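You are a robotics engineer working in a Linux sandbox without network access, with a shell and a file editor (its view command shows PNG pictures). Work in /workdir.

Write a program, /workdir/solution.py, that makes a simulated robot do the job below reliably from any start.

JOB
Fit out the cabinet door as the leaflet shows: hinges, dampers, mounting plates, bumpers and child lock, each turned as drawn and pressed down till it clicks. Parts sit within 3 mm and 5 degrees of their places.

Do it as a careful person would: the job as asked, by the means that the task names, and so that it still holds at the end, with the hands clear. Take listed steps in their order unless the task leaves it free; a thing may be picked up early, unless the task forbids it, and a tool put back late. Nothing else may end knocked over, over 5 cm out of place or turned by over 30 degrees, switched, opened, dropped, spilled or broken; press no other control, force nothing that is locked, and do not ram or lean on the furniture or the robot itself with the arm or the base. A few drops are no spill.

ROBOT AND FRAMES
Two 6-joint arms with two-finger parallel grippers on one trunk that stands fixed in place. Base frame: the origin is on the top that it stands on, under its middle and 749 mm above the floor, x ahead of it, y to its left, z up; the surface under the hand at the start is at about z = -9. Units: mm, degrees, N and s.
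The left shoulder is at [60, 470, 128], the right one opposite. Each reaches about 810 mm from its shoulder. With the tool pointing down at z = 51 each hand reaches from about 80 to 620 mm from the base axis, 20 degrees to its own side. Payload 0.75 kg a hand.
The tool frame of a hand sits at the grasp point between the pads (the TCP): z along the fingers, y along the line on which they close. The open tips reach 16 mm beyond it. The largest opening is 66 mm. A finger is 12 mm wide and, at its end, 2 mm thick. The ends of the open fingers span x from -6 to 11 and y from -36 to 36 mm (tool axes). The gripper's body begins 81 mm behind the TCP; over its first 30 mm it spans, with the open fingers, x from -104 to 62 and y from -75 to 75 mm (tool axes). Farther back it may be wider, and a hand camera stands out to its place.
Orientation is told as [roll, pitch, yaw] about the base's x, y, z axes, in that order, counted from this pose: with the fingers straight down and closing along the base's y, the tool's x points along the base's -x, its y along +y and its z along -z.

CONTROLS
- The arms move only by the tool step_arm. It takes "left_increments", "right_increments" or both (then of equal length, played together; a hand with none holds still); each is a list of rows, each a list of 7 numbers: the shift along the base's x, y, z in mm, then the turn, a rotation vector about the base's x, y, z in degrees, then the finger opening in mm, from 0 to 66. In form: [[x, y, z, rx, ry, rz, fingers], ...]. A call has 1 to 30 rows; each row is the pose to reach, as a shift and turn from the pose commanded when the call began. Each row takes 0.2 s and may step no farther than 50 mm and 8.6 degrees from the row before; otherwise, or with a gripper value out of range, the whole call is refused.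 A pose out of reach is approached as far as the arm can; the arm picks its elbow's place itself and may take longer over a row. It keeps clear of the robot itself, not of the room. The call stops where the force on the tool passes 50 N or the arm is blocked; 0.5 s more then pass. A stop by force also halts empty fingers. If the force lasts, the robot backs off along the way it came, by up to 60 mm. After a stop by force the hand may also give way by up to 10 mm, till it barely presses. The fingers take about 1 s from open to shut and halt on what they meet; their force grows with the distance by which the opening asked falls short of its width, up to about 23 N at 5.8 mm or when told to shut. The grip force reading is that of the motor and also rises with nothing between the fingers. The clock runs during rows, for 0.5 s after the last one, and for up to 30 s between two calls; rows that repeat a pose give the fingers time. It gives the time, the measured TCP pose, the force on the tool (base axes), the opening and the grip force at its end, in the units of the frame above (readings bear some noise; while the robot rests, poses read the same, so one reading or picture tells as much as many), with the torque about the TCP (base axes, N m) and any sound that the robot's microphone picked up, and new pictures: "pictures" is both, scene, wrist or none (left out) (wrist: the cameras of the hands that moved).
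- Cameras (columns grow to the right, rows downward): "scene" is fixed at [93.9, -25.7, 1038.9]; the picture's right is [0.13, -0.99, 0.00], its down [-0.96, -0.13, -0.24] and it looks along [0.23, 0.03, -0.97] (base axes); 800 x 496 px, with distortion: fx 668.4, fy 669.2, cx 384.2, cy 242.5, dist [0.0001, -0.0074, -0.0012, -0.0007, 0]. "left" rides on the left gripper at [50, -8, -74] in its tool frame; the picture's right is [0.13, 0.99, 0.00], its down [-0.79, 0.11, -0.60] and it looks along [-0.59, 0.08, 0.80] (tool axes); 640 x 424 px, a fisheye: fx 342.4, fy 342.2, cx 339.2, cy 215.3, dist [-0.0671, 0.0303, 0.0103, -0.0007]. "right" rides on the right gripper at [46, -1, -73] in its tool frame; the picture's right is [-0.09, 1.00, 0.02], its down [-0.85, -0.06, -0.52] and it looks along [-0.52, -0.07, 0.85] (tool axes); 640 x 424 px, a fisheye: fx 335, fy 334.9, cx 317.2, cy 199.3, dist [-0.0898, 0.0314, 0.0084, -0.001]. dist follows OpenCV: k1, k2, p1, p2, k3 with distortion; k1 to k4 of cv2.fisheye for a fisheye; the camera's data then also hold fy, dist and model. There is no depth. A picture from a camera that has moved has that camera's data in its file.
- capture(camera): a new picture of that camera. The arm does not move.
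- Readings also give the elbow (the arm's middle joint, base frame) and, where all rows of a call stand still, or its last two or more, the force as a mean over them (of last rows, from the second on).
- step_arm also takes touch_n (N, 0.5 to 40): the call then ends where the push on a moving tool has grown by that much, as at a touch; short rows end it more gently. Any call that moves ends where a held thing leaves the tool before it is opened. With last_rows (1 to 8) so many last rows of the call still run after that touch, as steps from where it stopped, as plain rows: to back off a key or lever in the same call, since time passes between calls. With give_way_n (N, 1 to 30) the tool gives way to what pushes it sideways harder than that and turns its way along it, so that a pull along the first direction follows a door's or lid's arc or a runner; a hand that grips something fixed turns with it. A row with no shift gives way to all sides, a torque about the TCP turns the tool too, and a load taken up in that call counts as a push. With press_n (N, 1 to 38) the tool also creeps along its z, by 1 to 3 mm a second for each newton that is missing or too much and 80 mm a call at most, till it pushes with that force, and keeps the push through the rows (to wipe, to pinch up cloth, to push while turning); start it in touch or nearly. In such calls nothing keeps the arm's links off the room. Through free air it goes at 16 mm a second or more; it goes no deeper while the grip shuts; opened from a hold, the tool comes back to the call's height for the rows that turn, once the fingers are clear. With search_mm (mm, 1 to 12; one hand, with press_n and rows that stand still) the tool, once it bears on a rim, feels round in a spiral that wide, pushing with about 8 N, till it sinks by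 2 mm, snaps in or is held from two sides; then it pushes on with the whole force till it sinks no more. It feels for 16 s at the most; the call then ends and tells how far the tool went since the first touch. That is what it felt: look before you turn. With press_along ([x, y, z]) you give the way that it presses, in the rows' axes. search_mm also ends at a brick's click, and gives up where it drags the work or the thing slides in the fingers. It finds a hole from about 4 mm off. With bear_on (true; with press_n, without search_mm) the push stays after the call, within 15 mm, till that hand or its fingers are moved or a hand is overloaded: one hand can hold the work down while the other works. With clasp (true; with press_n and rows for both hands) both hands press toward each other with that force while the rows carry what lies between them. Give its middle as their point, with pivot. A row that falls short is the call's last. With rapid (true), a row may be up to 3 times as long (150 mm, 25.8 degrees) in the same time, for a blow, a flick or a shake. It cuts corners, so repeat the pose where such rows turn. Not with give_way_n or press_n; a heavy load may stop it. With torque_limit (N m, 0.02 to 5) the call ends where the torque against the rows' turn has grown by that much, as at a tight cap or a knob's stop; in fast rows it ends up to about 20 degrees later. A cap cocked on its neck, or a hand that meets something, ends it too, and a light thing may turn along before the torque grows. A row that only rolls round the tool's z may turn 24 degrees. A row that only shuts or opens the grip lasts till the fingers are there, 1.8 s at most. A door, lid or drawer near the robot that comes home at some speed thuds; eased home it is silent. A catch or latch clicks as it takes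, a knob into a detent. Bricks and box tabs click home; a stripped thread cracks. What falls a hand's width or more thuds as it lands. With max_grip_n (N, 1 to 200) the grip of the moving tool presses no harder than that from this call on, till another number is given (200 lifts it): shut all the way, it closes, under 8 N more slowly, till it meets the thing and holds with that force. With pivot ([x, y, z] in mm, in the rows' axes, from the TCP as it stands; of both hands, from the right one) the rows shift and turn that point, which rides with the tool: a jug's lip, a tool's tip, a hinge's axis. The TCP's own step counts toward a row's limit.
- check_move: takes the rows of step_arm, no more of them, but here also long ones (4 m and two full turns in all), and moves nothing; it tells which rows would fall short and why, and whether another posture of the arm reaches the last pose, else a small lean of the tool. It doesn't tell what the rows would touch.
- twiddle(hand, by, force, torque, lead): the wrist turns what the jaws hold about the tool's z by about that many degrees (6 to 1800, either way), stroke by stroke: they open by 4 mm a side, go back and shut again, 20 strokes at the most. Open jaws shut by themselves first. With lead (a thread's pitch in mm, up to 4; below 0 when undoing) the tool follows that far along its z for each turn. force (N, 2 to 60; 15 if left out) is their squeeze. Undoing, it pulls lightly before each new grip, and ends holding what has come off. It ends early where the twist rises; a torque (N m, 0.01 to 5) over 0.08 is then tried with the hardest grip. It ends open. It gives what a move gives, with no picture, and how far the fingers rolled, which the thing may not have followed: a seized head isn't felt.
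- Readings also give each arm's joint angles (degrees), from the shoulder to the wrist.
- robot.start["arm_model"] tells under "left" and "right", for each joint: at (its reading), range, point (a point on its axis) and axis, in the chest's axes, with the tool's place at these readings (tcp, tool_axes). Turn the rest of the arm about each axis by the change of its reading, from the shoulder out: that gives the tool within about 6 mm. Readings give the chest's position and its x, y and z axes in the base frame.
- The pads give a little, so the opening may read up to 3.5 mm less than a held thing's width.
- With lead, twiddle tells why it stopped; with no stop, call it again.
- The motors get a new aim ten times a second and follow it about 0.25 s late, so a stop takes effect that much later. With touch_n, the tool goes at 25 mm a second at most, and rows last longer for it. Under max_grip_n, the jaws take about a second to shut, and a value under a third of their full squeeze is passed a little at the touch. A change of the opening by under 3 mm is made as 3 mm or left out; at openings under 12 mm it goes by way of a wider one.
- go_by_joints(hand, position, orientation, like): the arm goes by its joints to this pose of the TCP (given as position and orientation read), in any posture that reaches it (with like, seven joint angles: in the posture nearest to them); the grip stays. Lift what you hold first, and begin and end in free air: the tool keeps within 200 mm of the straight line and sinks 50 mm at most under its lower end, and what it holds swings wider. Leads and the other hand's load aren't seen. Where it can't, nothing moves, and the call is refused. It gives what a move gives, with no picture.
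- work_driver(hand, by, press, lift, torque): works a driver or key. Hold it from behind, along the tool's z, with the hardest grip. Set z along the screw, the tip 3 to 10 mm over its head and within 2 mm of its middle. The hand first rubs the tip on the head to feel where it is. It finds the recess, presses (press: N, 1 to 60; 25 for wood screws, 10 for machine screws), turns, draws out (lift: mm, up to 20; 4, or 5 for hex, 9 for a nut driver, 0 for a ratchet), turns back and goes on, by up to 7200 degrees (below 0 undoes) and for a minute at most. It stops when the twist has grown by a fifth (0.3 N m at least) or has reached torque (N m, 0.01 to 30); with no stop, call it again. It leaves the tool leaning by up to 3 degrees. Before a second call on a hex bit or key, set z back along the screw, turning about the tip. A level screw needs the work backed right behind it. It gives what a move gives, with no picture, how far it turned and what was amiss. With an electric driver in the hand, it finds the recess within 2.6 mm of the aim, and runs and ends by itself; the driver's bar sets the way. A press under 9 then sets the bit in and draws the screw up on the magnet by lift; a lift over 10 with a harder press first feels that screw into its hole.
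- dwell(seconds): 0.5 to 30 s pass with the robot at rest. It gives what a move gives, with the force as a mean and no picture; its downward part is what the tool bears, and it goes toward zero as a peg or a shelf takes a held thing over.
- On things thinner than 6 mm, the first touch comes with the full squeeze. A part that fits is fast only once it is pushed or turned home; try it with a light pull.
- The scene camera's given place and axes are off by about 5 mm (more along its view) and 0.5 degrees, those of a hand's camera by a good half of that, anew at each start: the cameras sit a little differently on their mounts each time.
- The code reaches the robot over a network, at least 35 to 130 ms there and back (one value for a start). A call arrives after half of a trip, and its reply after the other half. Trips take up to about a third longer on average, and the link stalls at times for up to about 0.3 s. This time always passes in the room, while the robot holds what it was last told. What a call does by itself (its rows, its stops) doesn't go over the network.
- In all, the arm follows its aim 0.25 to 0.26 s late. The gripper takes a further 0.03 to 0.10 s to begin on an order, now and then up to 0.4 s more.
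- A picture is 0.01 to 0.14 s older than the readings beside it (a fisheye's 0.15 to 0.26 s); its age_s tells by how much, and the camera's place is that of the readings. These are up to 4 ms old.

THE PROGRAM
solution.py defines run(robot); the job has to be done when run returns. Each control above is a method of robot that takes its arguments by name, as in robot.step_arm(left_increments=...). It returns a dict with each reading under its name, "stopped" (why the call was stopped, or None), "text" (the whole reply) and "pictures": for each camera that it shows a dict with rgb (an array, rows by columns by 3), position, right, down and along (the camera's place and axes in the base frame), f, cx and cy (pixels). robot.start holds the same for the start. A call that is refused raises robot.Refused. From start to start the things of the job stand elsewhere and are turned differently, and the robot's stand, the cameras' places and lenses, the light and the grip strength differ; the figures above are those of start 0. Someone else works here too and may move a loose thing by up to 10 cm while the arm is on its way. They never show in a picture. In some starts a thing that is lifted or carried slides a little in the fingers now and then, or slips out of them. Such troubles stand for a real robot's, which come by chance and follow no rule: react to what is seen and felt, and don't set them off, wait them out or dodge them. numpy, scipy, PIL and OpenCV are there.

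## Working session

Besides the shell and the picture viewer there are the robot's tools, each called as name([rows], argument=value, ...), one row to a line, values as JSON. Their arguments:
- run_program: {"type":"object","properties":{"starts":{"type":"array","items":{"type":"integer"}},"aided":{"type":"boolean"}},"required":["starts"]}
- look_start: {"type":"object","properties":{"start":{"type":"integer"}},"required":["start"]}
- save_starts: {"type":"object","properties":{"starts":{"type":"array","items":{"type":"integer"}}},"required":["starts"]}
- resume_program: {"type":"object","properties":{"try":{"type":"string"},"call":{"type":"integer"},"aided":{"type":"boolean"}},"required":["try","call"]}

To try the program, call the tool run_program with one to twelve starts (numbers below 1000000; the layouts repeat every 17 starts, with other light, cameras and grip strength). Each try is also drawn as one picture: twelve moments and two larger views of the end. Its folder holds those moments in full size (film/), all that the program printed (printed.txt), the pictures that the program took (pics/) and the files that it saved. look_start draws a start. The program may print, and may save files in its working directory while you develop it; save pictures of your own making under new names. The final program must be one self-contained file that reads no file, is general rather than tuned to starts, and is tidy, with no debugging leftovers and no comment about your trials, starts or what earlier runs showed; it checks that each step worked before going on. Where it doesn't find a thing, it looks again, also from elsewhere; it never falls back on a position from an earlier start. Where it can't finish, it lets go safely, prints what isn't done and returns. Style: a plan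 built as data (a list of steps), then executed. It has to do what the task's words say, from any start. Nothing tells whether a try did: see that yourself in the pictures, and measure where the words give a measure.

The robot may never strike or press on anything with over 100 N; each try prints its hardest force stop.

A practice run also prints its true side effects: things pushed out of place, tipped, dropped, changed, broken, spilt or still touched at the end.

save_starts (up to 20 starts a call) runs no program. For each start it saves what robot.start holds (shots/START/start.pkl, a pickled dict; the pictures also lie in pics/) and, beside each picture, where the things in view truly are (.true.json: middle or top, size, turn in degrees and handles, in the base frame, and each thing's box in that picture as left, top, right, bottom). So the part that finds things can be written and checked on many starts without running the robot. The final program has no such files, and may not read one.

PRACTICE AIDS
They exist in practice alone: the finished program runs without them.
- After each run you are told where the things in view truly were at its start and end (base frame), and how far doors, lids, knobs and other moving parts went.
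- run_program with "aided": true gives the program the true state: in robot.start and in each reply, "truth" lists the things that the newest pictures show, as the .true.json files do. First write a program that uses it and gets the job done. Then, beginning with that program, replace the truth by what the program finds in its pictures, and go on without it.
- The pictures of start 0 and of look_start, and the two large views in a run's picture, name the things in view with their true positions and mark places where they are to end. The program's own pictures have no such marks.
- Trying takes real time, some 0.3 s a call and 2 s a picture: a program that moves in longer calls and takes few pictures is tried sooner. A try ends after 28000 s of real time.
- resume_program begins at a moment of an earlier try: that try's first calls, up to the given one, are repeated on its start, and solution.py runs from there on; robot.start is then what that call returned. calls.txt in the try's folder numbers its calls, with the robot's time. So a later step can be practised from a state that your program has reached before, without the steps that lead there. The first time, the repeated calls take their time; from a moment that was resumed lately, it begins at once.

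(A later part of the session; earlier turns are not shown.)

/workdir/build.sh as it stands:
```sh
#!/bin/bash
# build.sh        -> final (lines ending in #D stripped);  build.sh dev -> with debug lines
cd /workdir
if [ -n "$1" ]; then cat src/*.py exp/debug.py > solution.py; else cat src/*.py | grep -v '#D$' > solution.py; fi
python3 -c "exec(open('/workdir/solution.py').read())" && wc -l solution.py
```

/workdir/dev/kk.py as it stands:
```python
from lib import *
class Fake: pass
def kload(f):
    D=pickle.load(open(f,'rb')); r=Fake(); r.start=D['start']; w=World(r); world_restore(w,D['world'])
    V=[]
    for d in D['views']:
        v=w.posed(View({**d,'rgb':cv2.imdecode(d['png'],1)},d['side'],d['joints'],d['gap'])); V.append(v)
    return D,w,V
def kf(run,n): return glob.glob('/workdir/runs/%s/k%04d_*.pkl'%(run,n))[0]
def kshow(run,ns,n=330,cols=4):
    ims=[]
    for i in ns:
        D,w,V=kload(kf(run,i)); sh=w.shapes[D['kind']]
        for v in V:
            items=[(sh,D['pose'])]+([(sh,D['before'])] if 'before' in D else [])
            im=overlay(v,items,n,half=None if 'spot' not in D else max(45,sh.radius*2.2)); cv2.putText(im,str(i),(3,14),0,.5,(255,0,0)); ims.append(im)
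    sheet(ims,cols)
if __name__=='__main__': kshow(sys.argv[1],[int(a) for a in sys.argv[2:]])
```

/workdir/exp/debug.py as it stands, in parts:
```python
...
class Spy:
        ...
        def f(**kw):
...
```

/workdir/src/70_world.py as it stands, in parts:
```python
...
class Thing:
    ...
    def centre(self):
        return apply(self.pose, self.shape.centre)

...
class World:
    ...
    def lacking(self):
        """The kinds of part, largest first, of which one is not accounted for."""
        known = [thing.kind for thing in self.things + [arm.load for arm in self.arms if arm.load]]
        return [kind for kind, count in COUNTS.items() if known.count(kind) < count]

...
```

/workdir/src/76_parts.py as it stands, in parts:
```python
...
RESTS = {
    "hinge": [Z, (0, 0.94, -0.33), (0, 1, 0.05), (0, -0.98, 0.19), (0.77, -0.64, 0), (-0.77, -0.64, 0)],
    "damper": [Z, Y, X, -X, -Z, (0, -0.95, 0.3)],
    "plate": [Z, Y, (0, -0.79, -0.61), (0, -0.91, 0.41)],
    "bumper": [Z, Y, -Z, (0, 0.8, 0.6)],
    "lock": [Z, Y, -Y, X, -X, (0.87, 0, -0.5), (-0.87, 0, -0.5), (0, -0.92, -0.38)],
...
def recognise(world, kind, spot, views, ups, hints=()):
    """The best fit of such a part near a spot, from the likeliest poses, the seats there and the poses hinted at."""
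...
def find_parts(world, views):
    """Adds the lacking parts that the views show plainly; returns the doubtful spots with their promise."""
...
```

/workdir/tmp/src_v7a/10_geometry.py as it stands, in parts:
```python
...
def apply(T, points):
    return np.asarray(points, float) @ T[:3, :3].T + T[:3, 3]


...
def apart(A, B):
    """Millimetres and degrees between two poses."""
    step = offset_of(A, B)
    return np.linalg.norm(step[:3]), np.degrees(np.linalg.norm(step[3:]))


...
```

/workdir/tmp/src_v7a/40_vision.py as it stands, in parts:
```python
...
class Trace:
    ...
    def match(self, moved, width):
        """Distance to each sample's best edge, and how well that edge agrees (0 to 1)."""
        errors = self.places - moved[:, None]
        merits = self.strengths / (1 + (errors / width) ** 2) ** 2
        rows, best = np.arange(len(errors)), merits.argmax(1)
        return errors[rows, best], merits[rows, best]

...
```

View /workdir/tmp/m.png

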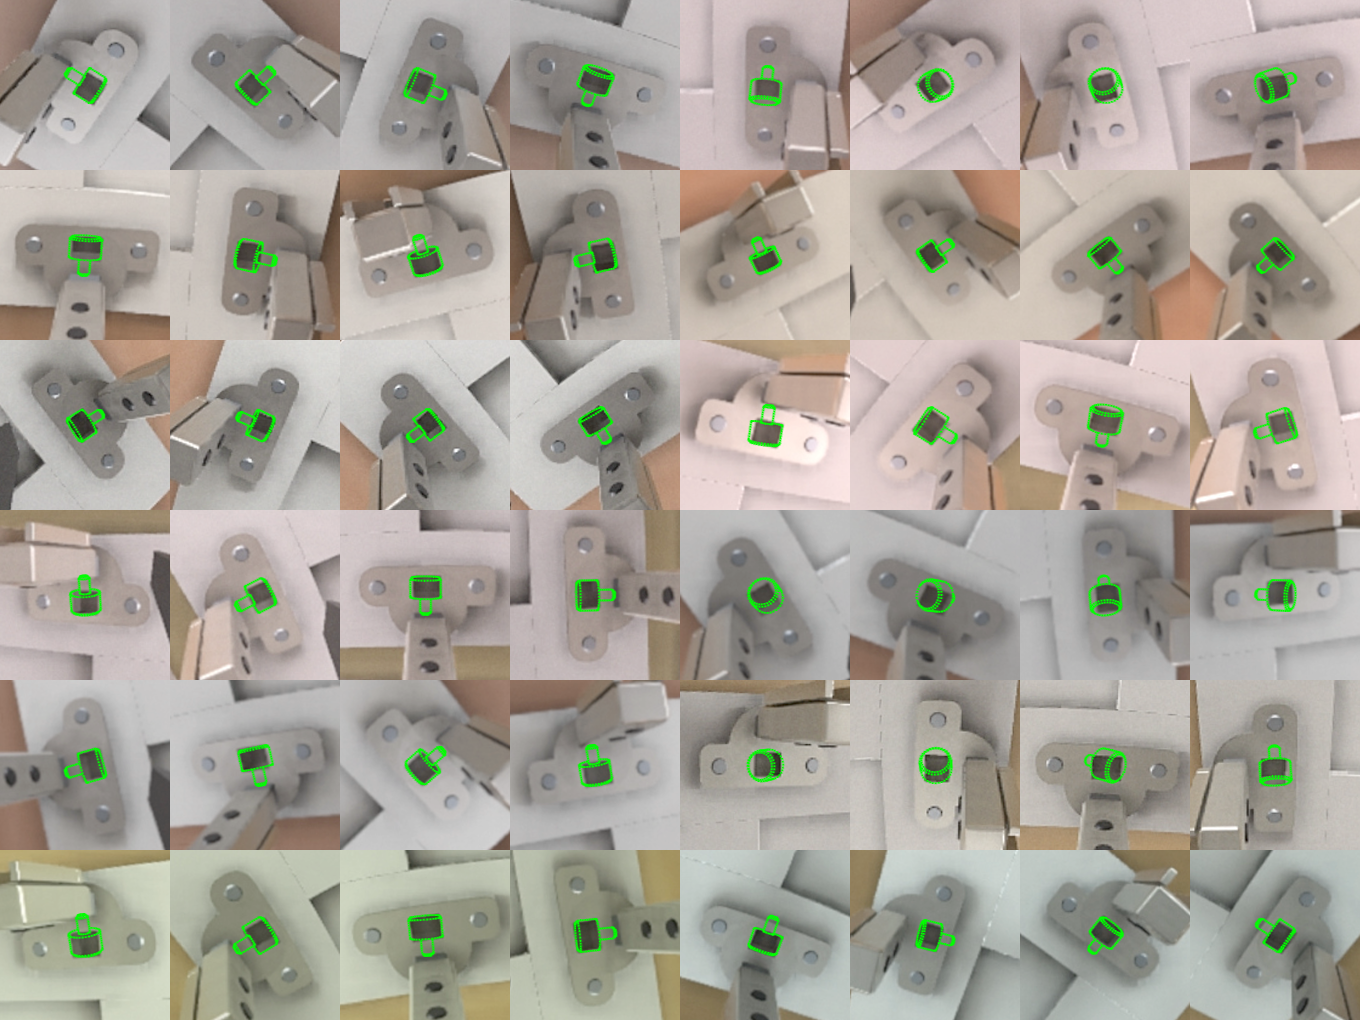

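```bash
cd /workdir/dev && export OMP_NUM_THREADS=1 OPENBLAS_NUM_THREADS=1 && cat > v10.py <<'E'
from kk import *
import re
n=0
for run in sorted(glob.glob('../runs/02[5789]_*')):
    if not os.path.exists(run+'/log.txt'): continue
    for l in open(run+'/log.txt'):
        m=re.match(r' *\d+ +(\d+) examine \[.*?\] (\w+) \d (\d+) ([\d.]+)/(-?\d+)/(-?\d+)',l)
        if not m or int(m[6])<6 or int(m[6])>27: continue
        D,w,V=kload(kf(run.split('/')[-1],int(m[1]))); k=m[2]; fits=[]
        for ups in (RESTS.get,leanings):
            fits.append(recognise(w,k,D['spot'],V,ups(k),D['hints'])); fit=max(fits,key=lambda f:f.merit+f.evidence)
            if fit.score>.5 and fit.merit>=6 or k!='bumper': break
        n+=1
        if fit.evidence<.85*int(m[6]) or np.linalg.norm(apply(fit.pose,w.shapes[k].centre)-apply(D['pose'],w.shapes[k].centre))>1: print(run[-3:],m[1],k,m[4],m[5],m[6],'-> %.2f/%d/%d'%(fit.score,fit.merit,fit.evidence),np.round(apart(fit.pose,D['pose'])),flush=True)
print(n)
E
sed -i '1a import os' v10.py; timeout 570 python3 v10.py
```

```text
214 176 bumper 0.47 5 6 -> 0.00/0/0 [ 12. 178.]
314 185 bumper 0.44 5 7 -> 0.00/0/0 [ 14. 179.]
316 199 bumper 0.42 3 6 -> 0.26/0/0 [ 7. 86.]
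345 1095 plate 0.38 3 7 -> 0.00/0/0 [ 40. 110.]
347 189 bumper 0.43 4 6 -> 0.32/0/0 [ 7. 85.]
347 1414 bumper 0.46 7 8 -> 0.32/0/1 [ 8. 99.]
347 1539 bumper 0.41 3 6 -> 0.54/1/1 [ 3. 92.]
347 1552 bumper 0.46 6 8 -> 0.32/0/1 [  7. 168.]
347 1573 bumper 0.43 5 7 -> 0.31/0/0 [  8. 174.]
347 1593 bumper 0.47 7 9 -> 0.00/0/0 [  0. 178.]
98
```

```bash
cd /workdir/dev && export OMP_NUM_THREADS=1 OPENBLAS_NUM_THREADS=1 && cat > v11.py <<'E'
from kk import *
for f in sys.argv[1:]:
    D,w,V=kload(f); print(f,w.lacking()); n=len(w.parts)
    d=find_parts(w,V); print('  added',[(p.kind,p.centre.round()) for p in w.parts[n:]][-3:],w.lacking())
    print('  ',[(round(float(x),1),k[0],*s[:2].astype(int).tolist()) for x,k,s in sorted(d,key=lambda x:-x[0]) if k in w.lacking()][:10])
    print('   truth',[np.round(t.get('middle',t.get('top'))) for t in D['truth'] if any(k in t['name'] for k in w.lacking())])
E
python3 v11.py ../runs/029_start345/k1042_survey.pkl ../runs/029_start345/k1258_survey.pkl $(ls ../runs/029_start347/k*survey.pkl | head -5)
```

```text
../runs/029_start345/k1042_survey.pkl ['plate']
  added [('plate', array([510., 132.,  71.]))] []
   []
   truth []
../runs/029_start345/k1258_survey.pkl ['plate']
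  added [] ['plate']
   [(12.8, 'p', 483, 131), (5.8, 'p', 352, -264), (5.1, 'p', 250, -120), (4.0, 'p', 480, -61), (4.0, 'p', 404, 298), (4.0, 'p', 471, 360), (4.0, 'p', 355, -184), (4.0, 'p', 427, -241), (3.5, 'p', 184, 394), (3.4, 'p', 414, -56)]AttributeError: 'NoneType' object has no attribute 'rint'

The above exception was the direct cause of the following exception:

Traceback (most recent call last):
  File "/workdir/dev/v11.py", line 6, in <module>
    print('   truth',[np.round(t.get('middle',t.get('top'))) for t in D['truth'] if any(k in t['name'] for k in w.lacking())])
                      ~~~~~~~~^^^^^^^^^^^^^^^^^^^^^^^^^^^^^^
TypeError: loop of ufunc does not support argument 0 of type NoneType which has no callable rint method
```

```bash
cd /workdir/dev && export OMP_NUM_THREADS=1 OPENBLAS_NUM_THREADS=1 && sed -i "s/^    print('   truth'.*/    print('   truth',[[v for v in t.values() if isinstance(v,list) and len(v)==3][0] for t in D['truth'] if any(k in t['name'] for k in w.lacking())])/" v11.py && python3 v11.py $(ls ../runs/029_start347/k*survey.pkl | head -6); ../lg 029_start347 | grep "examine\|lacking\|TROUBLE" | awk '$2<1620' | grep -v " off " | cut -c1-110
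```

```text
../runs/029_start347/k0158_survey.pkl ['hinge', 'plate', 'lock', 'damper', 'bumper']
  added [('lock', array([ 303., -282.,   32.])), ('damper', array([ 366., -178.,   21.])), ('damper', array([407., 220.,  18.]))] ['bumper']
   [(21.2, 'b', 442, 310), (11.9, 'b', 442, -112), (9.2, 'b', 302, 370), (8.8, 'b', 438, 151), (6.5, 'b', 158, -348), (5.7, 'b', 450, 226), (5.6, 'b', 374, -258), (5.4, 'b', 360, -162), (4.7, 'b', 300, -252), (4.4, 'b', 258, -142)]
   truth [[440.0, -108.0, -1.0]]
../runs/029_start347/k0321_survey.pkl ['hinge']
  added [('hinge', array([325., 212.,  37.]))] []
   []
   truth []
../runs/029_start347/k0757_survey.pkl ['damper']
  added [('damper', array([286., -63.,  22.]))] []
   []
   truth []
../runs/029_start347/k0991_survey.pkl ['plate']
  added [('plate', array([284., 295.,  25.]))] []
   []
   truth []
../runs/029_start347/k1526_survey.pkl ['bumper']
  added [] ['bumper']
   [(10.5, 'b', 436, -114), (7.9, 'b', 300, 368), (6.3, 'b', 380, 320), (5.9, 'b', 342, 216), (5.3, 'b', 376, -258), (5.2, 'b', 390, 218), (5.2, 'b', 442, 174), (5.1, 'b', 408, -42), (5.0, 'b', 230, 192), (4.7, 'b', 442, 258)]
   truth [[229.0, 183.0, 13.0], [440.0, -108.0, -1.0]]
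../runs/029_start347/k1724_survey.pkl ['bumper']
  added [] ['bumper']
   [(9.5, 'b', 300, -148), (7.6, 'b', 304, 368), (7.2, 'b', 164, -348), (6.6, 'b', 386, -62), (6.5, 'b', 330, -204), (6.3, 'b', 350, -224), (6.2, 'b', 372, -196), (6.2, 'b', 402, -120), (5.8, 'b', 446, 222), (5.2, 'b', 313, 258)]
   truth [[229.0, 183.0, 13.0], [440.0, -108.0, -1.0]]
 269 173 examine [442 310 -4.] bumper 4 1 0.56/23/29 up [-0.1 1 0 ] 
 302 189 examine [374 -260 22.] bumper 4 2 0.43/4/6 up [0 1 0.] 
 302 189 lacking [] 
 370 224 TROUBLE the left arm stopped: TEST DROP 
 375 229 TROUBLE the hinge has slipped out of the left hand 
 478 321 lacking [] 
 696 455 TROUBLE the hinge has slid in the fingers 
 972 650 TROUBLE the right arm stopped: TEST DROP 
 977 655 TROUBLE the damper has slipped out of the right hand 
1098 757 lacking [] 
1296 885 TROUBLE the left arm stopped: TEST DROP 
1301 890 TROUBLE the plate has slipped out of the left hand 
1412 991 lacking [] 
2085 1422 TROUBLE the bumper has been moved 
2102 1434 TROUBLE the bumper is not where it was 
2247 1539 examine [376 -260 22.] bumper 4 2 0.41/3/6 up [0 1 -0.2] 
2247 1539 lacking [] 
2285 1560 TROUBLE the bumper has been moved 
2323 1580 TROUBLE the bumper has been moved 
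2370 1611 TROUBLE the bumper has slid in the fingers 
2379 1614 TROUBLE the right arm stopped: stopped in row 22 (right hand): the held thing left the tool; the com
```

```bash
cd /workdir && touch tmp/DROP && ./build.sh dev
```

```text
2430 solution.py
```

run_program(starts=[345,347,343,346,348,350,352,354], aided=true)

```text
start 345: the program ran to its end; ended at 3016 s after 2087 calls; force stops 0; side effects: none; picture: runs/031_start345/film.png
truly, at the start (base frame, mm): bored cabinet door middle [379.0, 40.0, 3.0], turned -90.0 degrees; cup hinge middle [466.0, 365.0, 47.0], turned -82.0 degrees; cup hinge middle [431.0, -237.0, 47.0], turned -94.0 degrees; hinge damper middle [420.0, 214.0, 4.0], turned 91.0 degrees; hinge damper middle [361.0, -138.0, 32.0], turned 35.0 degrees; mounting plate middle [401.0, 388.0, 46.0], turned 78.0 degrees; mounting plate middle [369.0, -273.0, 46.0], turned 82.0 degrees; door bumper middle [523.0, 430.0, 0.0], turned 81.0 degrees; door bumper middle [489.0, -308.0, 0.0], turned 132.0 degrees; child lock middle [227.0, -369.0, 6.0], turned -17.0 degrees; second hinge board middle [360.0, -234.0, 12.0], turned -92.0 degrees; door leaflet middle [627.0, -59.0, 115.0], turned -93.0 degrees; first hinge board middle [395.0, 354.0, 12.0], turned -82.0 degrees
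truly, at the end (base frame, mm): bored cabinet door middle [378.0, 40.0, 3.0], turned -90.0 degrees; cup hinge middle [478.0, 137.0, 44.0], turned -90.0 degrees; cup hinge middle [479.0, -56.0, 44.0], turned -89.0 degrees; hinge damper middle [467.0, 137.0, 23.0], turned -89.0 degrees; hinge damper middle [468.0, -56.0, 23.0], turned -90.0 degrees; mounting plate middle [505.0, 137.0, 66.0], turned -91.0 degrees; mounting plate middle [506.0, -55.0, 66.0], turned -88.0 degrees; door bumper middle [272.0, 181.0, 15.0], turned 169.0 degrees; door bumper middle [274.0, -102.0, 15.0], turned 83.0 degrees; child lock middle [287.0, 40.0, 31.0], turned -90.0 degrees; first hinge board middle [395.0, 354.0, 12.0], turned -82.0 degrees; second hinge board middle [360.0, -234.0, 12.0], turned -92.0 degrees
fit the first hinge: the left arm stopped: TEST DROP
fit the first hinge: the hinge has slipped out of the left hand
fit the first hinge: the left arm stopped: stopped in row 8 (left hand): the held thing left the tool; the commanded pose is now the measured one
fit the first hinge: the hinge has slipped out of the left hand
fit the first hinge: the hinge has slid in the fingers
fit the second hinge: the hinge has slid in the fingers
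fit the first damper: the left arm stopped: TEST DROP
fit the first damper: the damper has slipped out of the left hand
fit the first damper: the damper has slid in the fingers
fit the first bumper: the left arm stopped: TEST DROP
fit the first bumper: the bumper has slipped out of the left hand
fit the child lock: the right arm stopped: TEST DROP
fit the child lock: the lock has slipped out of the right hand
The door is fitted out.

start 347: the program ran to its end; ended at 2878 s after 2015 calls; force stops 0; side effects: none; picture: runs/031_start347/film.png
truly, at the start (base frame, mm): bored cabinet door middle [345.0, 52.0, 2.0], turned -85.0 degrees; cup hinge middle [255.0, 416.0, 15.0], turned -30.0 degrees; cup hinge middle [449.0, -217.0, 45.0], turned -83.0 degrees; hinge damper middle [403.0, 223.0, 18.0], turned 7.0 degrees; hinge damper middle [366.0, -174.0, 22.0], turned 174.0 degrees; mounting plate middle [277.0, 361.0, 44.0], turned 98.0 degrees; mounting plate middle [383.0, -245.0, 44.0], turned 106.0 degrees; door bumper middle [436.0, 313.0, -2.0], turned 31.0 degrees; door bumper middle [440.0, -108.0, -1.0], turned -130.0 degrees; child lock middle [304.0, -279.0, 32.0], turned -83.0 degrees; second hinge board middle [378.0, -226.0, 10.0], turned -83.0 degrees; door leaflet middle [616.0, 60.0, 115.0], turned -86.0 degrees; first hinge board middle [308.0, 315.0, 10.0], turned -83.0 degrees
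truly, at the end (base frame, mm): bored cabinet door middle [346.0, 50.0, 2.0], turned -85.0 degrees; cup hinge middle [438.0, 153.0, 42.0], turned -85.0 degrees; cup hinge middle [453.0, -38.0, 42.0], turned -86.0 degrees; hinge damper middle [426.0, 152.0, 21.0], turned -85.0 degrees; hinge damper middle [442.0, -39.0, 21.0], turned -86.0 degrees; mounting plate middle [464.0, 156.0, 64.0], turned -84.0 degrees; mounting plate middle [480.0, -36.0, 64.0], turned -86.0 degrees; door bumper middle [230.0, 181.0, 13.0], turned 94.0 degrees; door bumper middle [253.0, -99.0, 13.0], turned -17.0 degrees; child lock middle [255.0, 42.0, 29.0], turned -85.0 degrees; first hinge board middle [308.0, 315.0, 10.0], turned -83.0 degrees; second hinge board middle [378.0, -226.0, 10.0], turned -83.0 degrees
fit the second damper: the right arm stopped: TEST DROP
fit the second damper: the damper has slipped out of the right hand
fit the first bumper: the right arm stopped: TEST DROP
fit the first bumper: the bumper has slipped out of the right hand
fit the first bumper: the bumper does not go in
fit the child lock: the right arm stopped: TEST DROP
fit the child lock: the lock has slipped out of the right hand
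The door is fitted out.

start 343: the program ran to its end; ended at 2980 s after 2099 calls; force stops 0; side effects: none; picture: runs/031_start343/film.png
truly, at the start (base frame, mm): bored cabinet door middle [313.0, 44.0, 4.0], turned -3.0 degrees; cup hinge middle [387.0, 293.0, 46.0], turned -103.0 degrees; cup hinge middle [357.0, -220.0, 46.0], turned -82.0 degrees; hinge damper middle [244.0, 213.0, 6.0], turned -146.0 degrees; hinge damper middle [228.0, -342.0, 6.0], turned 180.0 degrees; mounting plate middle [348.0, 340.0, 44.0], turned 51.0 degrees; mounting plate middle [307.0, -258.0, 44.0], turned 108.0 degrees; door bumper middle [236.0, 276.0, 18.0], turned -75.0 degrees; door bumper middle [216.0, -136.0, 1.0], turned -166.0 degrees; child lock middle [183.0, -361.0, 7.0], turned 164.0 degrees; second hinge board middle [290.0, -228.0, 12.0], turned -84.0 degrees; door leaflet middle [599.0, 5.0, 122.0], turned -94.0 degrees; first hinge board middle [322.0, 308.0, 12.0], turned -103.0 degrees
truly, at the end (base frame, mm): bored cabinet door middle [313.0, 44.0, 4.0], turned -3.0 degrees; cup hinge middle [409.0, 134.0, 43.0], turned -3.0 degrees; cup hinge middle [227.0, 144.0, 43.0], turned -3.0 degrees; hinge damper middle [409.0, 123.0, 23.0], turned -4.0 degrees; hinge damper middle [227.0, 133.0, 23.0], turned -3.0 degrees; mounting plate middle [229.0, 169.0, 63.0], turned -3.0 degrees; mounting plate middle [410.0, 159.0, 63.0], turned -3.0 degrees; door bumper middle [174.0, -48.0, 15.0], turned -16.0 degrees; door bumper middle [441.0, -62.0, 15.0], turned 110.0 degrees; child lock middle [308.0, -42.0, 30.0], turned -3.0 degrees; first hinge board middle [321.0, 308.0, 12.0], turned -103.0 degrees; second hinge board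 middle [290.0, -228.0, 12.0], turned -84.0 degrees
fit the second hinge: the left arm stopped: TEST DROP
fit the second hinge: the hinge has slipped out of the left hand
fit the first damper: the damper is not where it was
fit the first mounting plate: the right arm stopped: TEST DROP
fit the first mounting plate: the plate has slipped out of the right hand
fit the second bumper: the right arm stopped: TEST DROP
fit the second bumper: the bumper has slipped out of the right hand
fit the child lock: the right arm stopped: TEST DROP
fit the child lock: the lock has slipped out of the right hand
The door is fitted out.

start 346: the program ran to its end; ended at 1705 s after 1112 calls; force stops 0; side effects: none; picture: runs/031_start346/film.png
truly, at the start (base frame, mm): bored cabinet door middle [350.0, 85.0, 4.0], turned -82.0 degrees; cup hinge middle [406.0, 355.0, 45.0], turned -85.0 degrees; cup hinge middle [453.0, -193.0, 45.0], turned -87.0 degrees; hinge damper middle [205.0, 244.0, 5.0], turned 27.0 degrees; hinge damper middle [248.0, -298.0, 7.0], turned -93.0 degrees; mounting plate middle [319.0, 408.0, 44.0], turned 72.0 degrees; mounting plate middle [396.0, -226.0, 44.0], turned 96.0 degrees; door bumper middle [362.0, 453.0, 0.0], turned 69.0 degrees; door bumper middle [410.0, -90.0, 0.0], turned 82.0 degrees; child lock middle [499.0, -277.0, 32.0], turned -123.0 degrees; second hinge board middle [386.0, -198.0, 11.0], turned -85.0 degrees; first hinge board middle [338.0, 350.0, 11.0], turned -85.0 degrees; door leaflet middle [634.0, 9.0, 118.0], turned -85.0 degrees
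truly, at the end (base frame, mm): bored cabinet door middle [350.0, 85.0, 4.0], turned -82.0 degrees; cup hinge middle [456.0, 9.0, 42.0], turned -82.0 degrees; hinge damper middle [-32.0, -72.0, 7.0], turned 26.0 degrees; mounting plate middle [319.0, 408.0, 44.0], turned 72.0 degrees; mounting plate middle [396.0, -226.0, 44.0], turned 96.0 degrees; door bumper middle [362.0, 453.0, 0.0], turned 69.0 degrees; door bumper middle [410.0, -90.0, 0.0], turned 82.0 degrees; child lock middle [499.0, -277.0, 32.0], turned -123.0 degrees; first hinge board middle [338.0, 350.0, 11.0], turned -85.0 degrees; second hinge board middle [386.0, -199.0, 11.0], turned -85.0 degrees
fit the first hinge: the left arm stopped: TEST DROP
fit the first hinge: the hinge has slipped out of the left hand
fit the first damper: the left board has been moved
fit the second damper: the right arm stopped: TEST DROP
fit the second damper: the damper has slipped out of the right hand
fit the second damper: there is no way to bring the damper to its seat
fit the second damper: there is no way to bring the damper to its seat
fit the second damper: there is no way to bring the damper to its seat
fit the second damper: there is no way to bring the damper to its seat
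fit the second damper: there is no way to bring the damper to its seat
fit the second damper: there is no way to bring the damper to its seat
fit the second damper: there is no way to bring the damper to its seat
fit the second damper: there is no way to bring the damper to its seat
fit the second damper: there is no way to bring the damper to its seat
fit the second damper: there is no way to bring the damper to its seat
fit the second damper: there is no way to bring the damper to its seat
fit the second damper: there is no way to bring the damper to its seat
fit the second damper: there is no way to bring the damper to its seat
Not done: fit the second damper; fit the first mounting plate; fit the second mounting plate; fit the first bumper; fit the second bumper; fit the child lock

start 348: the program ran to its end; ended at 2362 s after 1524 calls; force stops 0; side effects: none; picture: runs/031_start348/film.png
truly, at the start (base frame, mm): bored cabinet door middle [377.0, 76.0, 4.0], turned -179.0 degrees; cup hinge middle [396.0, 374.0, 48.0], turned -89.0 degrees; cup hinge middle [417.0, -232.0, 48.0], turned -96.0 degrees; hinge damper middle [463.0, 349.0, 5.0], turned -2.0 degrees; hinge damper middle [323.0, -420.0, 5.0], turned 53.0 degrees; mounting plate middle [349.0, 409.0, 46.0], turned 72.0 degrees; mounting plate middle [360.0, -245.0, 46.0], turned 69.0 degrees; door bumper middle [361.0, 220.0, 1.0], turned 74.0 degrees; door bumper middle [346.0, -172.0, 16.0], turned -175.0 degrees; child lock middle [288.0, -336.0, 7.0], turned -126.0 degrees; second hinge board middle [347.0, -224.0, 12.0], turned -96.0 degrees; door leaflet middle [644.0, 11.0, 117.0], turned -90.0 degrees; first hinge board middle [325.0, 373.0, 12.0], turned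 -89.0 degrees
truly, at the end (base frame, mm): bored cabinet door middle [377.0, 75.0, 4.0], turned -179.0 degrees; cup hinge middle [284.0, -26.0, 45.0], turned -179.0 degrees; cup hinge middle [475.0, -22.0, 45.0], turned -179.0 degrees; hinge damper middle [474.0, -11.0, 24.0], turned 180.0 degrees; hinge damper middle [284.0, -15.0, 24.0], turned -179.0 degrees; mounting plate middle [284.0, -53.0, 66.0], turned -179.0 degrees; mounting plate middle [475.0, -49.0, 66.0], turned -179.0 degrees; door bumper middle [515.0, 182.0, 16.0], turned 86.0 degrees; door bumper middle [235.0, 176.0, 16.0], turned -179.0 degrees; child lock middle [375.0, 165.0, 31.0], turned -179.0 degrees; first hinge board middle [325.0, 373.0, 12.0], turned -89.0 degrees; second hinge board middle [346.0, -225.0, 12.0], turned -96.0 degrees
fit the first damper: the left arm stopped: TEST DROP
fit the first damper: the damper has slipped out of the left hand
fit the first mounting plate: the left arm stopped: TEST DROP
fit the first mounting plate: the plate has slipped out of the left hand
fit the second bumper: the bumper has slid in the fingers
The door is fitted out.

start 350: the program ran to its end; ended at 3176 s after 2189 calls; force stops 0; side effects: none; picture: runs/031_start350/film.png
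truly, at the start (base frame, mm): bored cabinet door middle [194.0, 27.0, 9.0], turned -98.0 degrees; cup hinge middle [350.0, 311.0, 48.0], turned -94.0 degrees; cup hinge middle [315.0, -230.0, 48.0], turned -92.0 degrees; hinge damper middle [400.0, 224.0, 9.0], turned -22.0 degrees; hinge damper middle [188.0, -331.0, 9.0], turned 171.0 degrees; mounting plate middle [296.0, 335.0, 47.0], turned 74.0 degrees; mounting plate middle [245.0, -288.0, 47.0], turned 104.0 degrees; door bumper middle [244.0, 412.0, 6.0], turned -14.0 degrees; door bumper middle [371.0, -283.0, 6.0], turned 24.0 degrees; child lock middle [179.0, -264.0, 36.0], turned -92.0 degrees; first hinge board middle [286.0, 314.0, 16.0], turned -93.0 degrees; second hinge board middle [252.0, -228.0, 16.0], turned -92.0 degrees
truly, at the end (base frame, mm): bored cabinet door middle [194.0, 27.0, 9.0], turned -98.0 degrees; cup hinge middle [294.0, 100.0, 45.0], turned -98.0 degrees; cup hinge middle [271.0, -69.0, 45.0], turned -98.0 degrees; hinge damper middle [284.0, 101.0, 26.0], turned -98.0 degrees; hinge damper middle [261.0, -68.0, 26.0], turned -98.0 degrees; mounting plate middle [318.0, 97.0, 65.0], turned -98.0 degrees; mounting plate middle [295.0, -73.0, 65.0], turned -98.0 degrees; door bumper middle [119.0, 164.0, 20.0], turned 30.0 degrees; door bumper middle [85.0, -84.0, 20.0], turned -66.0 degrees; child lock middle [114.0, 38.0, 33.0], turned -98.0 degrees; first hinge board middle [286.0, 314.0, 16.0], turned -93.0 degrees; second hinge board middle [252.0, -228.0, 16.0], turned -92.0 degrees
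fit the first hinge: the left arm stopped: TEST DROP
fit the first hinge: the hinge has slipped out of the left hand
fit the first damper: the left arm stopped: TEST DROP
fit the first damper: the damper has slipped out of the left hand
fit the first mounting plate: the left arm stopped: TEST DROP
fit the first mounting plate: the plate has slipped out of the left hand
fit the first bumper: the left arm stopped: TEST DROP
fit the first bumper: the bumper has slipped out of the left hand
fit the child lock: the right arm stopped: TEST DROP
fit the child lock: the lock has slipped out of the right hand
The door is fitted out.

start 352: the program ran to its end; ended at 2605 s after 1851 calls; force stops 0; side effects: none; picture: runs/031_start352/film.png
truly, at the start (base frame, mm): bored cabinet door middle [403.0, 64.0, 5.0], turned -82.0 degrees; cup hinge middle [361.0, 346.0, 46.0], turned -88.0 degrees; cup hinge middle [434.0, -216.0, 46.0], turned -83.0 degrees; hinge damper middle [288.0, 293.0, 24.0], turned 111.0 degrees; hinge damper middle [514.0, -207.0, 8.0], turned 74.0 degrees; mounting plate middle [277.0, 369.0, 45.0], turned 94.0 degrees; mounting plate middle [375.0, -270.0, 45.0], turned 91.0 degrees; door bumper middle [430.0, 346.0, 1.0], turned 71.0 degrees; door bumper middle [332.0, -126.0, 1.0], turned 41.0 degrees; child lock middle [295.0, -269.0, 34.0], turned -85.0 degrees; second hinge board middle [367.0, -222.0, 12.0], turned -85.0 degrees; door leaflet middle [640.0, 24.0, 121.0], turned -84.0 degrees; first hinge board middle [293.0, 344.0, 12.0], turned -88.0 degrees
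truly, at the end (base frame, mm): bored cabinet door middle [333.0, 59.0, 5.0], turned -84.0 degrees; cup hinge middle [417.0, 159.0, 43.0], turned -84.0 degrees; cup hinge middle [437.0, -22.0, 43.0], turned -84.0 degrees; hinge damper middle [407.0, 158.0, 23.0], turned -84.0 degrees; hinge damper middle [426.0, -23.0, 23.0], turned -83.0 degrees; mounting plate middle [443.0, 162.0, 64.0], turned -84.0 degrees; mounting plate middle [462.0, -19.0, 64.0], turned -85.0 degrees; door bumper middle [220.0, 181.0, 16.0], turned 26.0 degrees; door bumper middle [248.0, -85.0, 16.0], turned 133.0 degrees; child lock middle [247.0, 49.0, 31.0], turned -84.0 degrees; first hinge board middle [293.0, 344.0, 12.0], turned -88.0 degrees; second hinge board middle [367.0, -222.0, 12.0], turned -85.0 degrees
find the door and its parts: the door has been moved
fit the first hinge: the left arm stopped: TEST DROP
fit the first hinge: the hinge has slipped out of the left hand
fit the first damper: the left arm stopped: TEST DROP
fit the first damper: the damper has slipped out of the left hand
fit the second bumper: the bumper has slid in the fingers
fit the second bumper: the right arm stopped: TEST DROP
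fit the second bumper: the bumper has slipped out of the right hand
The door is fitted out.

start 354: the program ran to its end; ended at 3481 s after 2342 calls; force stops 0; side effects: none; picture: runs/031_start354/film.png
truly, at the start (base frame, mm): bored cabinet door middle [292.0, 43.0, 9.0], turned -10.0 degrees; cup hinge middle [444.0, 278.0, 22.0], turned -149.0 degrees; cup hinge middle [395.0, -344.0, 10.0], turned 147.0 degrees; hinge damper middle [400.0, 290.0, 28.0], turned 0.0 degrees; hinge damper middle [226.0, -124.0, 12.0], turned -122.0 degrees; mounting plate middle [300.0, 331.0, 49.0], turned 155.0 degrees; mounting plate middle [309.0, -275.0, 49.0], turned 92.0 degrees; door bumper middle [243.0, 360.0, 6.0], turned -170.0 degrees; door bumper middle [158.0, -274.0, 6.0], turned -160.0 degrees; child lock middle [140.0, -327.0, 12.0], turned -90.0 degrees; first hinge board middle [355.0, 314.0, 17.0], turned -21.0 degrees; second hinge board middle [281.0, -240.0, 17.0], turned -83.0 degrees
truly, at the end (base frame, mm): bored cabinet door middle [292.0, 43.0, 9.0], turned -10.0 degrees; cup hinge middle [218.0, 151.0, 48.0], turned -10.0 degrees; cup hinge middle [397.0, 121.0, 48.0], turned -9.0 degrees; hinge damper middle [395.0, 110.0, 28.0], turned -10.0 degrees; hinge damper middle [217.0, 141.0, 28.0], turned -10.0 degrees; mounting plate middle [223.0, 176.0, 68.0], turned -9.0 degrees; mounting plate middle [401.0, 146.0, 68.0], turned -10.0 degrees; door bumper middle [406.0, -77.0, 20.0], turned -110.0 degrees; door bumper middle [144.0, -32.0, 20.0], turned -37.0 degrees; child lock middle [278.0, -41.0, 35.0], turned -10.0 degrees; first hinge board middle [355.0, 314.0, 17.0], turned -21.0 degrees; second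 hinge board middle [281.0, -240.0, 17.0], turned -83.0 degrees
fit the first hinge: the left arm stopped: TEST DROP
fit the first hinge: the hinge has slipped out of the left hand
fit the first damper: the left arm stopped: TEST DROP
fit the first damper: the damper has slipped out of the left hand
fit the first mounting plate: the plate has slid in the fingers
fit the second mounting plate: the right arm stopped: TEST DROP
fit the second mounting plate: the plate has slipped out of the right hand
fit the second bumper: the right arm stopped: TEST DROP
fit the second bumper: the bumper has slipped out of the right hand
fit the second bumper: the bumper has slid in the fingers
fit the child lock: the right arm stopped: it does not get where it should
fit the child lock: the right arm stopped: TEST DROP
fit the child lock: the lock has slipped out of the right hand
The door is fitted out.
```

```bash
cd /workdir && rm tmp/DROP; ./lg 031_start346 | grep -A22 "fit the second damper" | cut -c1-150; echo; ./lg 031_start354 | grep -B8 -A5 "does not get where"; echo;  ./lg 031_start347 | grep -B26 -A6 "does not go in" | cut -c1-140
```

```text
1148 797 ===== fit the second damper 
1172 811 examine [261 -295 7.] damper 4 1 0.55/45/65 up [0 0 -1.] off [0.2 -0.1 0.1 -0.8 -0.5 0.1] 
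1172 811 plan R24 (262,-295)up+0+0-1 t1 o7 c0.2 > (204,-34)up+0+0-1 t0 o7 c0.3 | L24 t50v o7 c2.1 > (365,92)up+0-1+0 t39^ o7 c0.8 | L24 t50v o7 c1.8 >
1187 818 pick 0.53/14 [0.1 0.4 0 0.1 -0.2 0.7] 
1194 825 at [-0.1 -0.8 0.2 0.2 0.4 0.1] [0.3 -2 3.6] 
1195 826 shut [-0.4 -0.5 0.3 0.2 0.3 0.1] [1.2 -0.1 4.1] gap 23.2/24.0 
1199 829 load 0.60/22 [0.1 0 0 -1.6 1.4 0.4] gap 23.2 {still 0.51/13}
1199 829 release R24 > (204,-34)up+0+0-1 t2 o7 c0.3 | L24 t50v o7 c2.1 > (365,92)up+0-1+0 t39^ o7 c0.8 | L24 t50v o7 c1.8 > SEAT t39^ o7 c0.9 
1208 831 TROUBLE the right arm stopped: TEST DROP 
1213 836 TROUBLE the damper has slipped out of the right hand 
1336 941 lacking [] 
1364 954 examine [-21 -72 6.] damper 4 1 0.52/30/42 up [0 0 -1.] off [-0.1 0.2 0.4 1.3 -2.5 -2.7] 
1364 954 TROUBLE there is no way to bring the damper to its seat 
1393 969 examine [-21 -72 6.] damper 4 1 0.52/29/42 up [0 0 -1.] off [0.2 0.2 -0.5 0.2 0.1 -0.4] 
1393 969 TROUBLE there is no way to bring the damper to its seat 
1418 982 examine [-21 -72 6.] damper 4 1 0.54/32/47 up [0 0 -1.] off [-0.1 -0.3 0.5 -0.2 -0.1 -0.1] 
1418 982 TROUBLE there is no way to bring the damper to its seat 
1445 995 examine [-21 -72 6.] damper 4 1 0.53/32/43 up [0 0 -1.] off [-0.1 -0.1 -0.2 0.5 0.4 -0.1] 
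1445 995 TROUBLE there is no way to bring the damper to its seat 
1470 1007 examine [-21 -72 6.] damper 4 1 0.52/29/43 up [0 0 -1.] off [0.1 0.4 -0.5 0 -0.7 -0.3] 
1470 1007 TROUBLE there is no way to bring the damper to its seat 
1498 1020 examine [-21 -72 7.] damper 4 1 0.50/26/39 up [0 0 -1.] off [-0.1 -0.3 0.7 -0.3 0.4 0.8] 
1498 1020 TROUBLE there is no way to bring the damper to its seat 

2942 1971 tap [-0.5 -0.2] [0.4 -0.5 -3.9] [-0.1 0.1 -0.3] [-0.3 0.5 3.3] 
2945 1974 down [0 -0.4 1.4] [-4.8 -2.7 7.6] clicks 0 {0:3.0(-0.4,0.5) 3:2.3(-0.1,0.3) 7:1.4(-0.0,0.3)}
2970 1990 examine [405 -75 22.] bumper 4 1 0.79/35/33 up [0 0 1.] off [-0.1 -0.3 -0.4 0.2 -1.2 151.5] 
2996 2010 press right tilt 0 [-1 -0.3 0 ] [-1.8 -0.7 29.1] clicks 1 {2:0.8 6:0.8 10:0.7 14:0.6 18:0.6 22:0.6(0.2,0.0) 26:0.5(-0.1,-0.2) <heard: snap> 30:-0.0(-0.2,-0.3)}
3002 2012 ===== fit the child lock 
3023 2025 examine [140 -326 12.] lock 4 1 0.60/103/119 up [0 1 -0.] off [-0.1 0.4 -0.2 0.5 0.3 0.2] 
3023 2025 plan R46 (155,-326)up+0+1+0 t0 o7 c1.5 > (303,51)up+0+1+0 t0 o7 c0.5 | L46 t49v o7 c2.1 > SEAT t39^ o7 c0.9 
3040 2033 pick 0.62/33 [-0.1 0.2 0 0 -0.3 -0.2] 
3047 2040 TROUBLE the right arm stopped: it does not get where it should {m6 m10 m13}
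3073 2056 examine [140 -326 12.] lock 4 1 0.59/98/117 up [0 1 -0.] off [0.1 0.2 -0.1 -0.1 0.2 0 ] 
3073 2056 plan R46 (155,-326)up+0+1+0 t19^ o7 c0.6 > (290,28)up+0+1+0 t20^ o7 c0.3 | L46 t39^ o7 c1.1 > SEAT t49v o7 c3.4 
3090 2064 pick 0.72/44 [-0.1 0.1 0 0 0.2 0.1] 
3098 2071 at [0.2 0.6 -0.1 0.1 -0.2 -0.2] [0.9 -0.4 3.5] 
3099 2072 shut [0.8 0.8 0.4 0.1 0 -0.6] [0.7 0 4.4] gap 45.2/46.3 

1823 1238 lacking [] 
1853 1253 examine [318 69 15.] bumper 4 1 0.75/45/45 up [0 1 -0.] off [0 -0.3 0 -0.1 0.2 0 ] 
1853 1253 plan L15 (318,69)up+0-1+0 t41v o7 c2.3 > SEAT t49^ o7 c2.3 
1867 1261 pick 0.79/14 [0 -0.1 0 0.1 0 -0.3] 
1875 1268 at [-0.1 -0.2 -0.5 0 -0.1 -0.1] [4.4 -13.7 -1.3] 
1876 1269 shut [-0.2 0 -0.1 0 0 -0.2] [4.2 -13.8 0 ] gap 13.0/14.7 
1879 1272 load 0.67/8 gap 13.0 {still 0.67/8}
1879 1272 release L14 > SEAT t49^ o7 c2.4 
1890 1276 load 0.62/7 gap 13.0 
1893 1279 load 0.57/5 gap 13.0 
1900 1287 gauge [0.1 1.9 0.2] sight -0.95 [-3.2 2.8 10.1] 
1908 1295 tap [0 0.] [0.5 0.1 -1.1] [0.2 0 0 ] [-2.6 0.6 8.4] 
1915 1302 tap [-0.5 -0.2] [-0.9 -1.1 -0.6] [0 -0.1 0 ] [-1 4 7.1] 
1922 1309 tap [-0.5 0.2] [-0.1 -0.2 -1 ] [-0.2 -0.3 0.2] [-2.6 3.8 6.8] 
1929 1316 tap [-0.5 0.8] [-0.6 0.9 -0.8] [0.3 -0.2 -0.3] [-0.7 2.6 7.6] 
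1931 1319 load 0.58/6 gap 13.4 {still 0.58/6}
1937 1325 tap [0.8 -1 ] [1.1 -2 0 ] [0.1 -0.4 0.2] [-1.6 3.9 7.9] 
1944 1332 tap [0.8 -0.8] [0.6 -1.7 -0.1] [0 0 0.1] [-0.5 6.4 8.6] 
1950 1339 tap [0.8 1 ] [0.7 -0.6 -0.6] [-0.3 -0.3 0 ] [-0.9 2.4 7.8] 
1957 1346 tap [0.8 1 ] [0.7 0.7 -0.8] [0.1 -0.1 0 ] [-2.5 1.2 10.2] 
1959 1349 load 0.60/6 gap 13.4 {still 0.60/6}
1965 1355 tap [-1.2 0 ] [-1.8 -0.3 -0.2] [0.1 -0.1 0 ] [-0.3 1.2 9.5] 
1972 1362 tap [-1 0.2] [-1.3 0.8 -0.5] [0.2 -0.1 0.2] [0.7 -0.5 8.2] 
1979 1369 tap [0.2 1.8] [0.8 1.1 -0.6] [-0.2 -0.2 0.2] [-1.4 4.3 7.4] 
1986 1376 tap [1.8 -0.2] [1.9 0.8 -0.2] [0.3 -0.3 0.1] [-3.1 1.9 9.6] 
1988 1379 load 0.61/6 gap 13.4 {still 0.61/6}
1988 1379 TROUBLE the bumper does not go in 
1989 1381 load 0.63/7 gap 13.4 {still 0.63/7}
1989 1381 release L14 > SEAT t49^ o7 c2.9 
1994 1384 load 0.64/7 gap 13.4 
1998 1388 load 0.64/7 gap 13.4 
2006 1396 gauge [-0.7 -0.2 0.1] sight -0.94 [-1 -0.3 9.2] 
2013 1404 tap [0 0.] [0.3 0.2 -1.1] [-0.2 -0.2 0.1] [-1.7 -3.3 8 ] 
```

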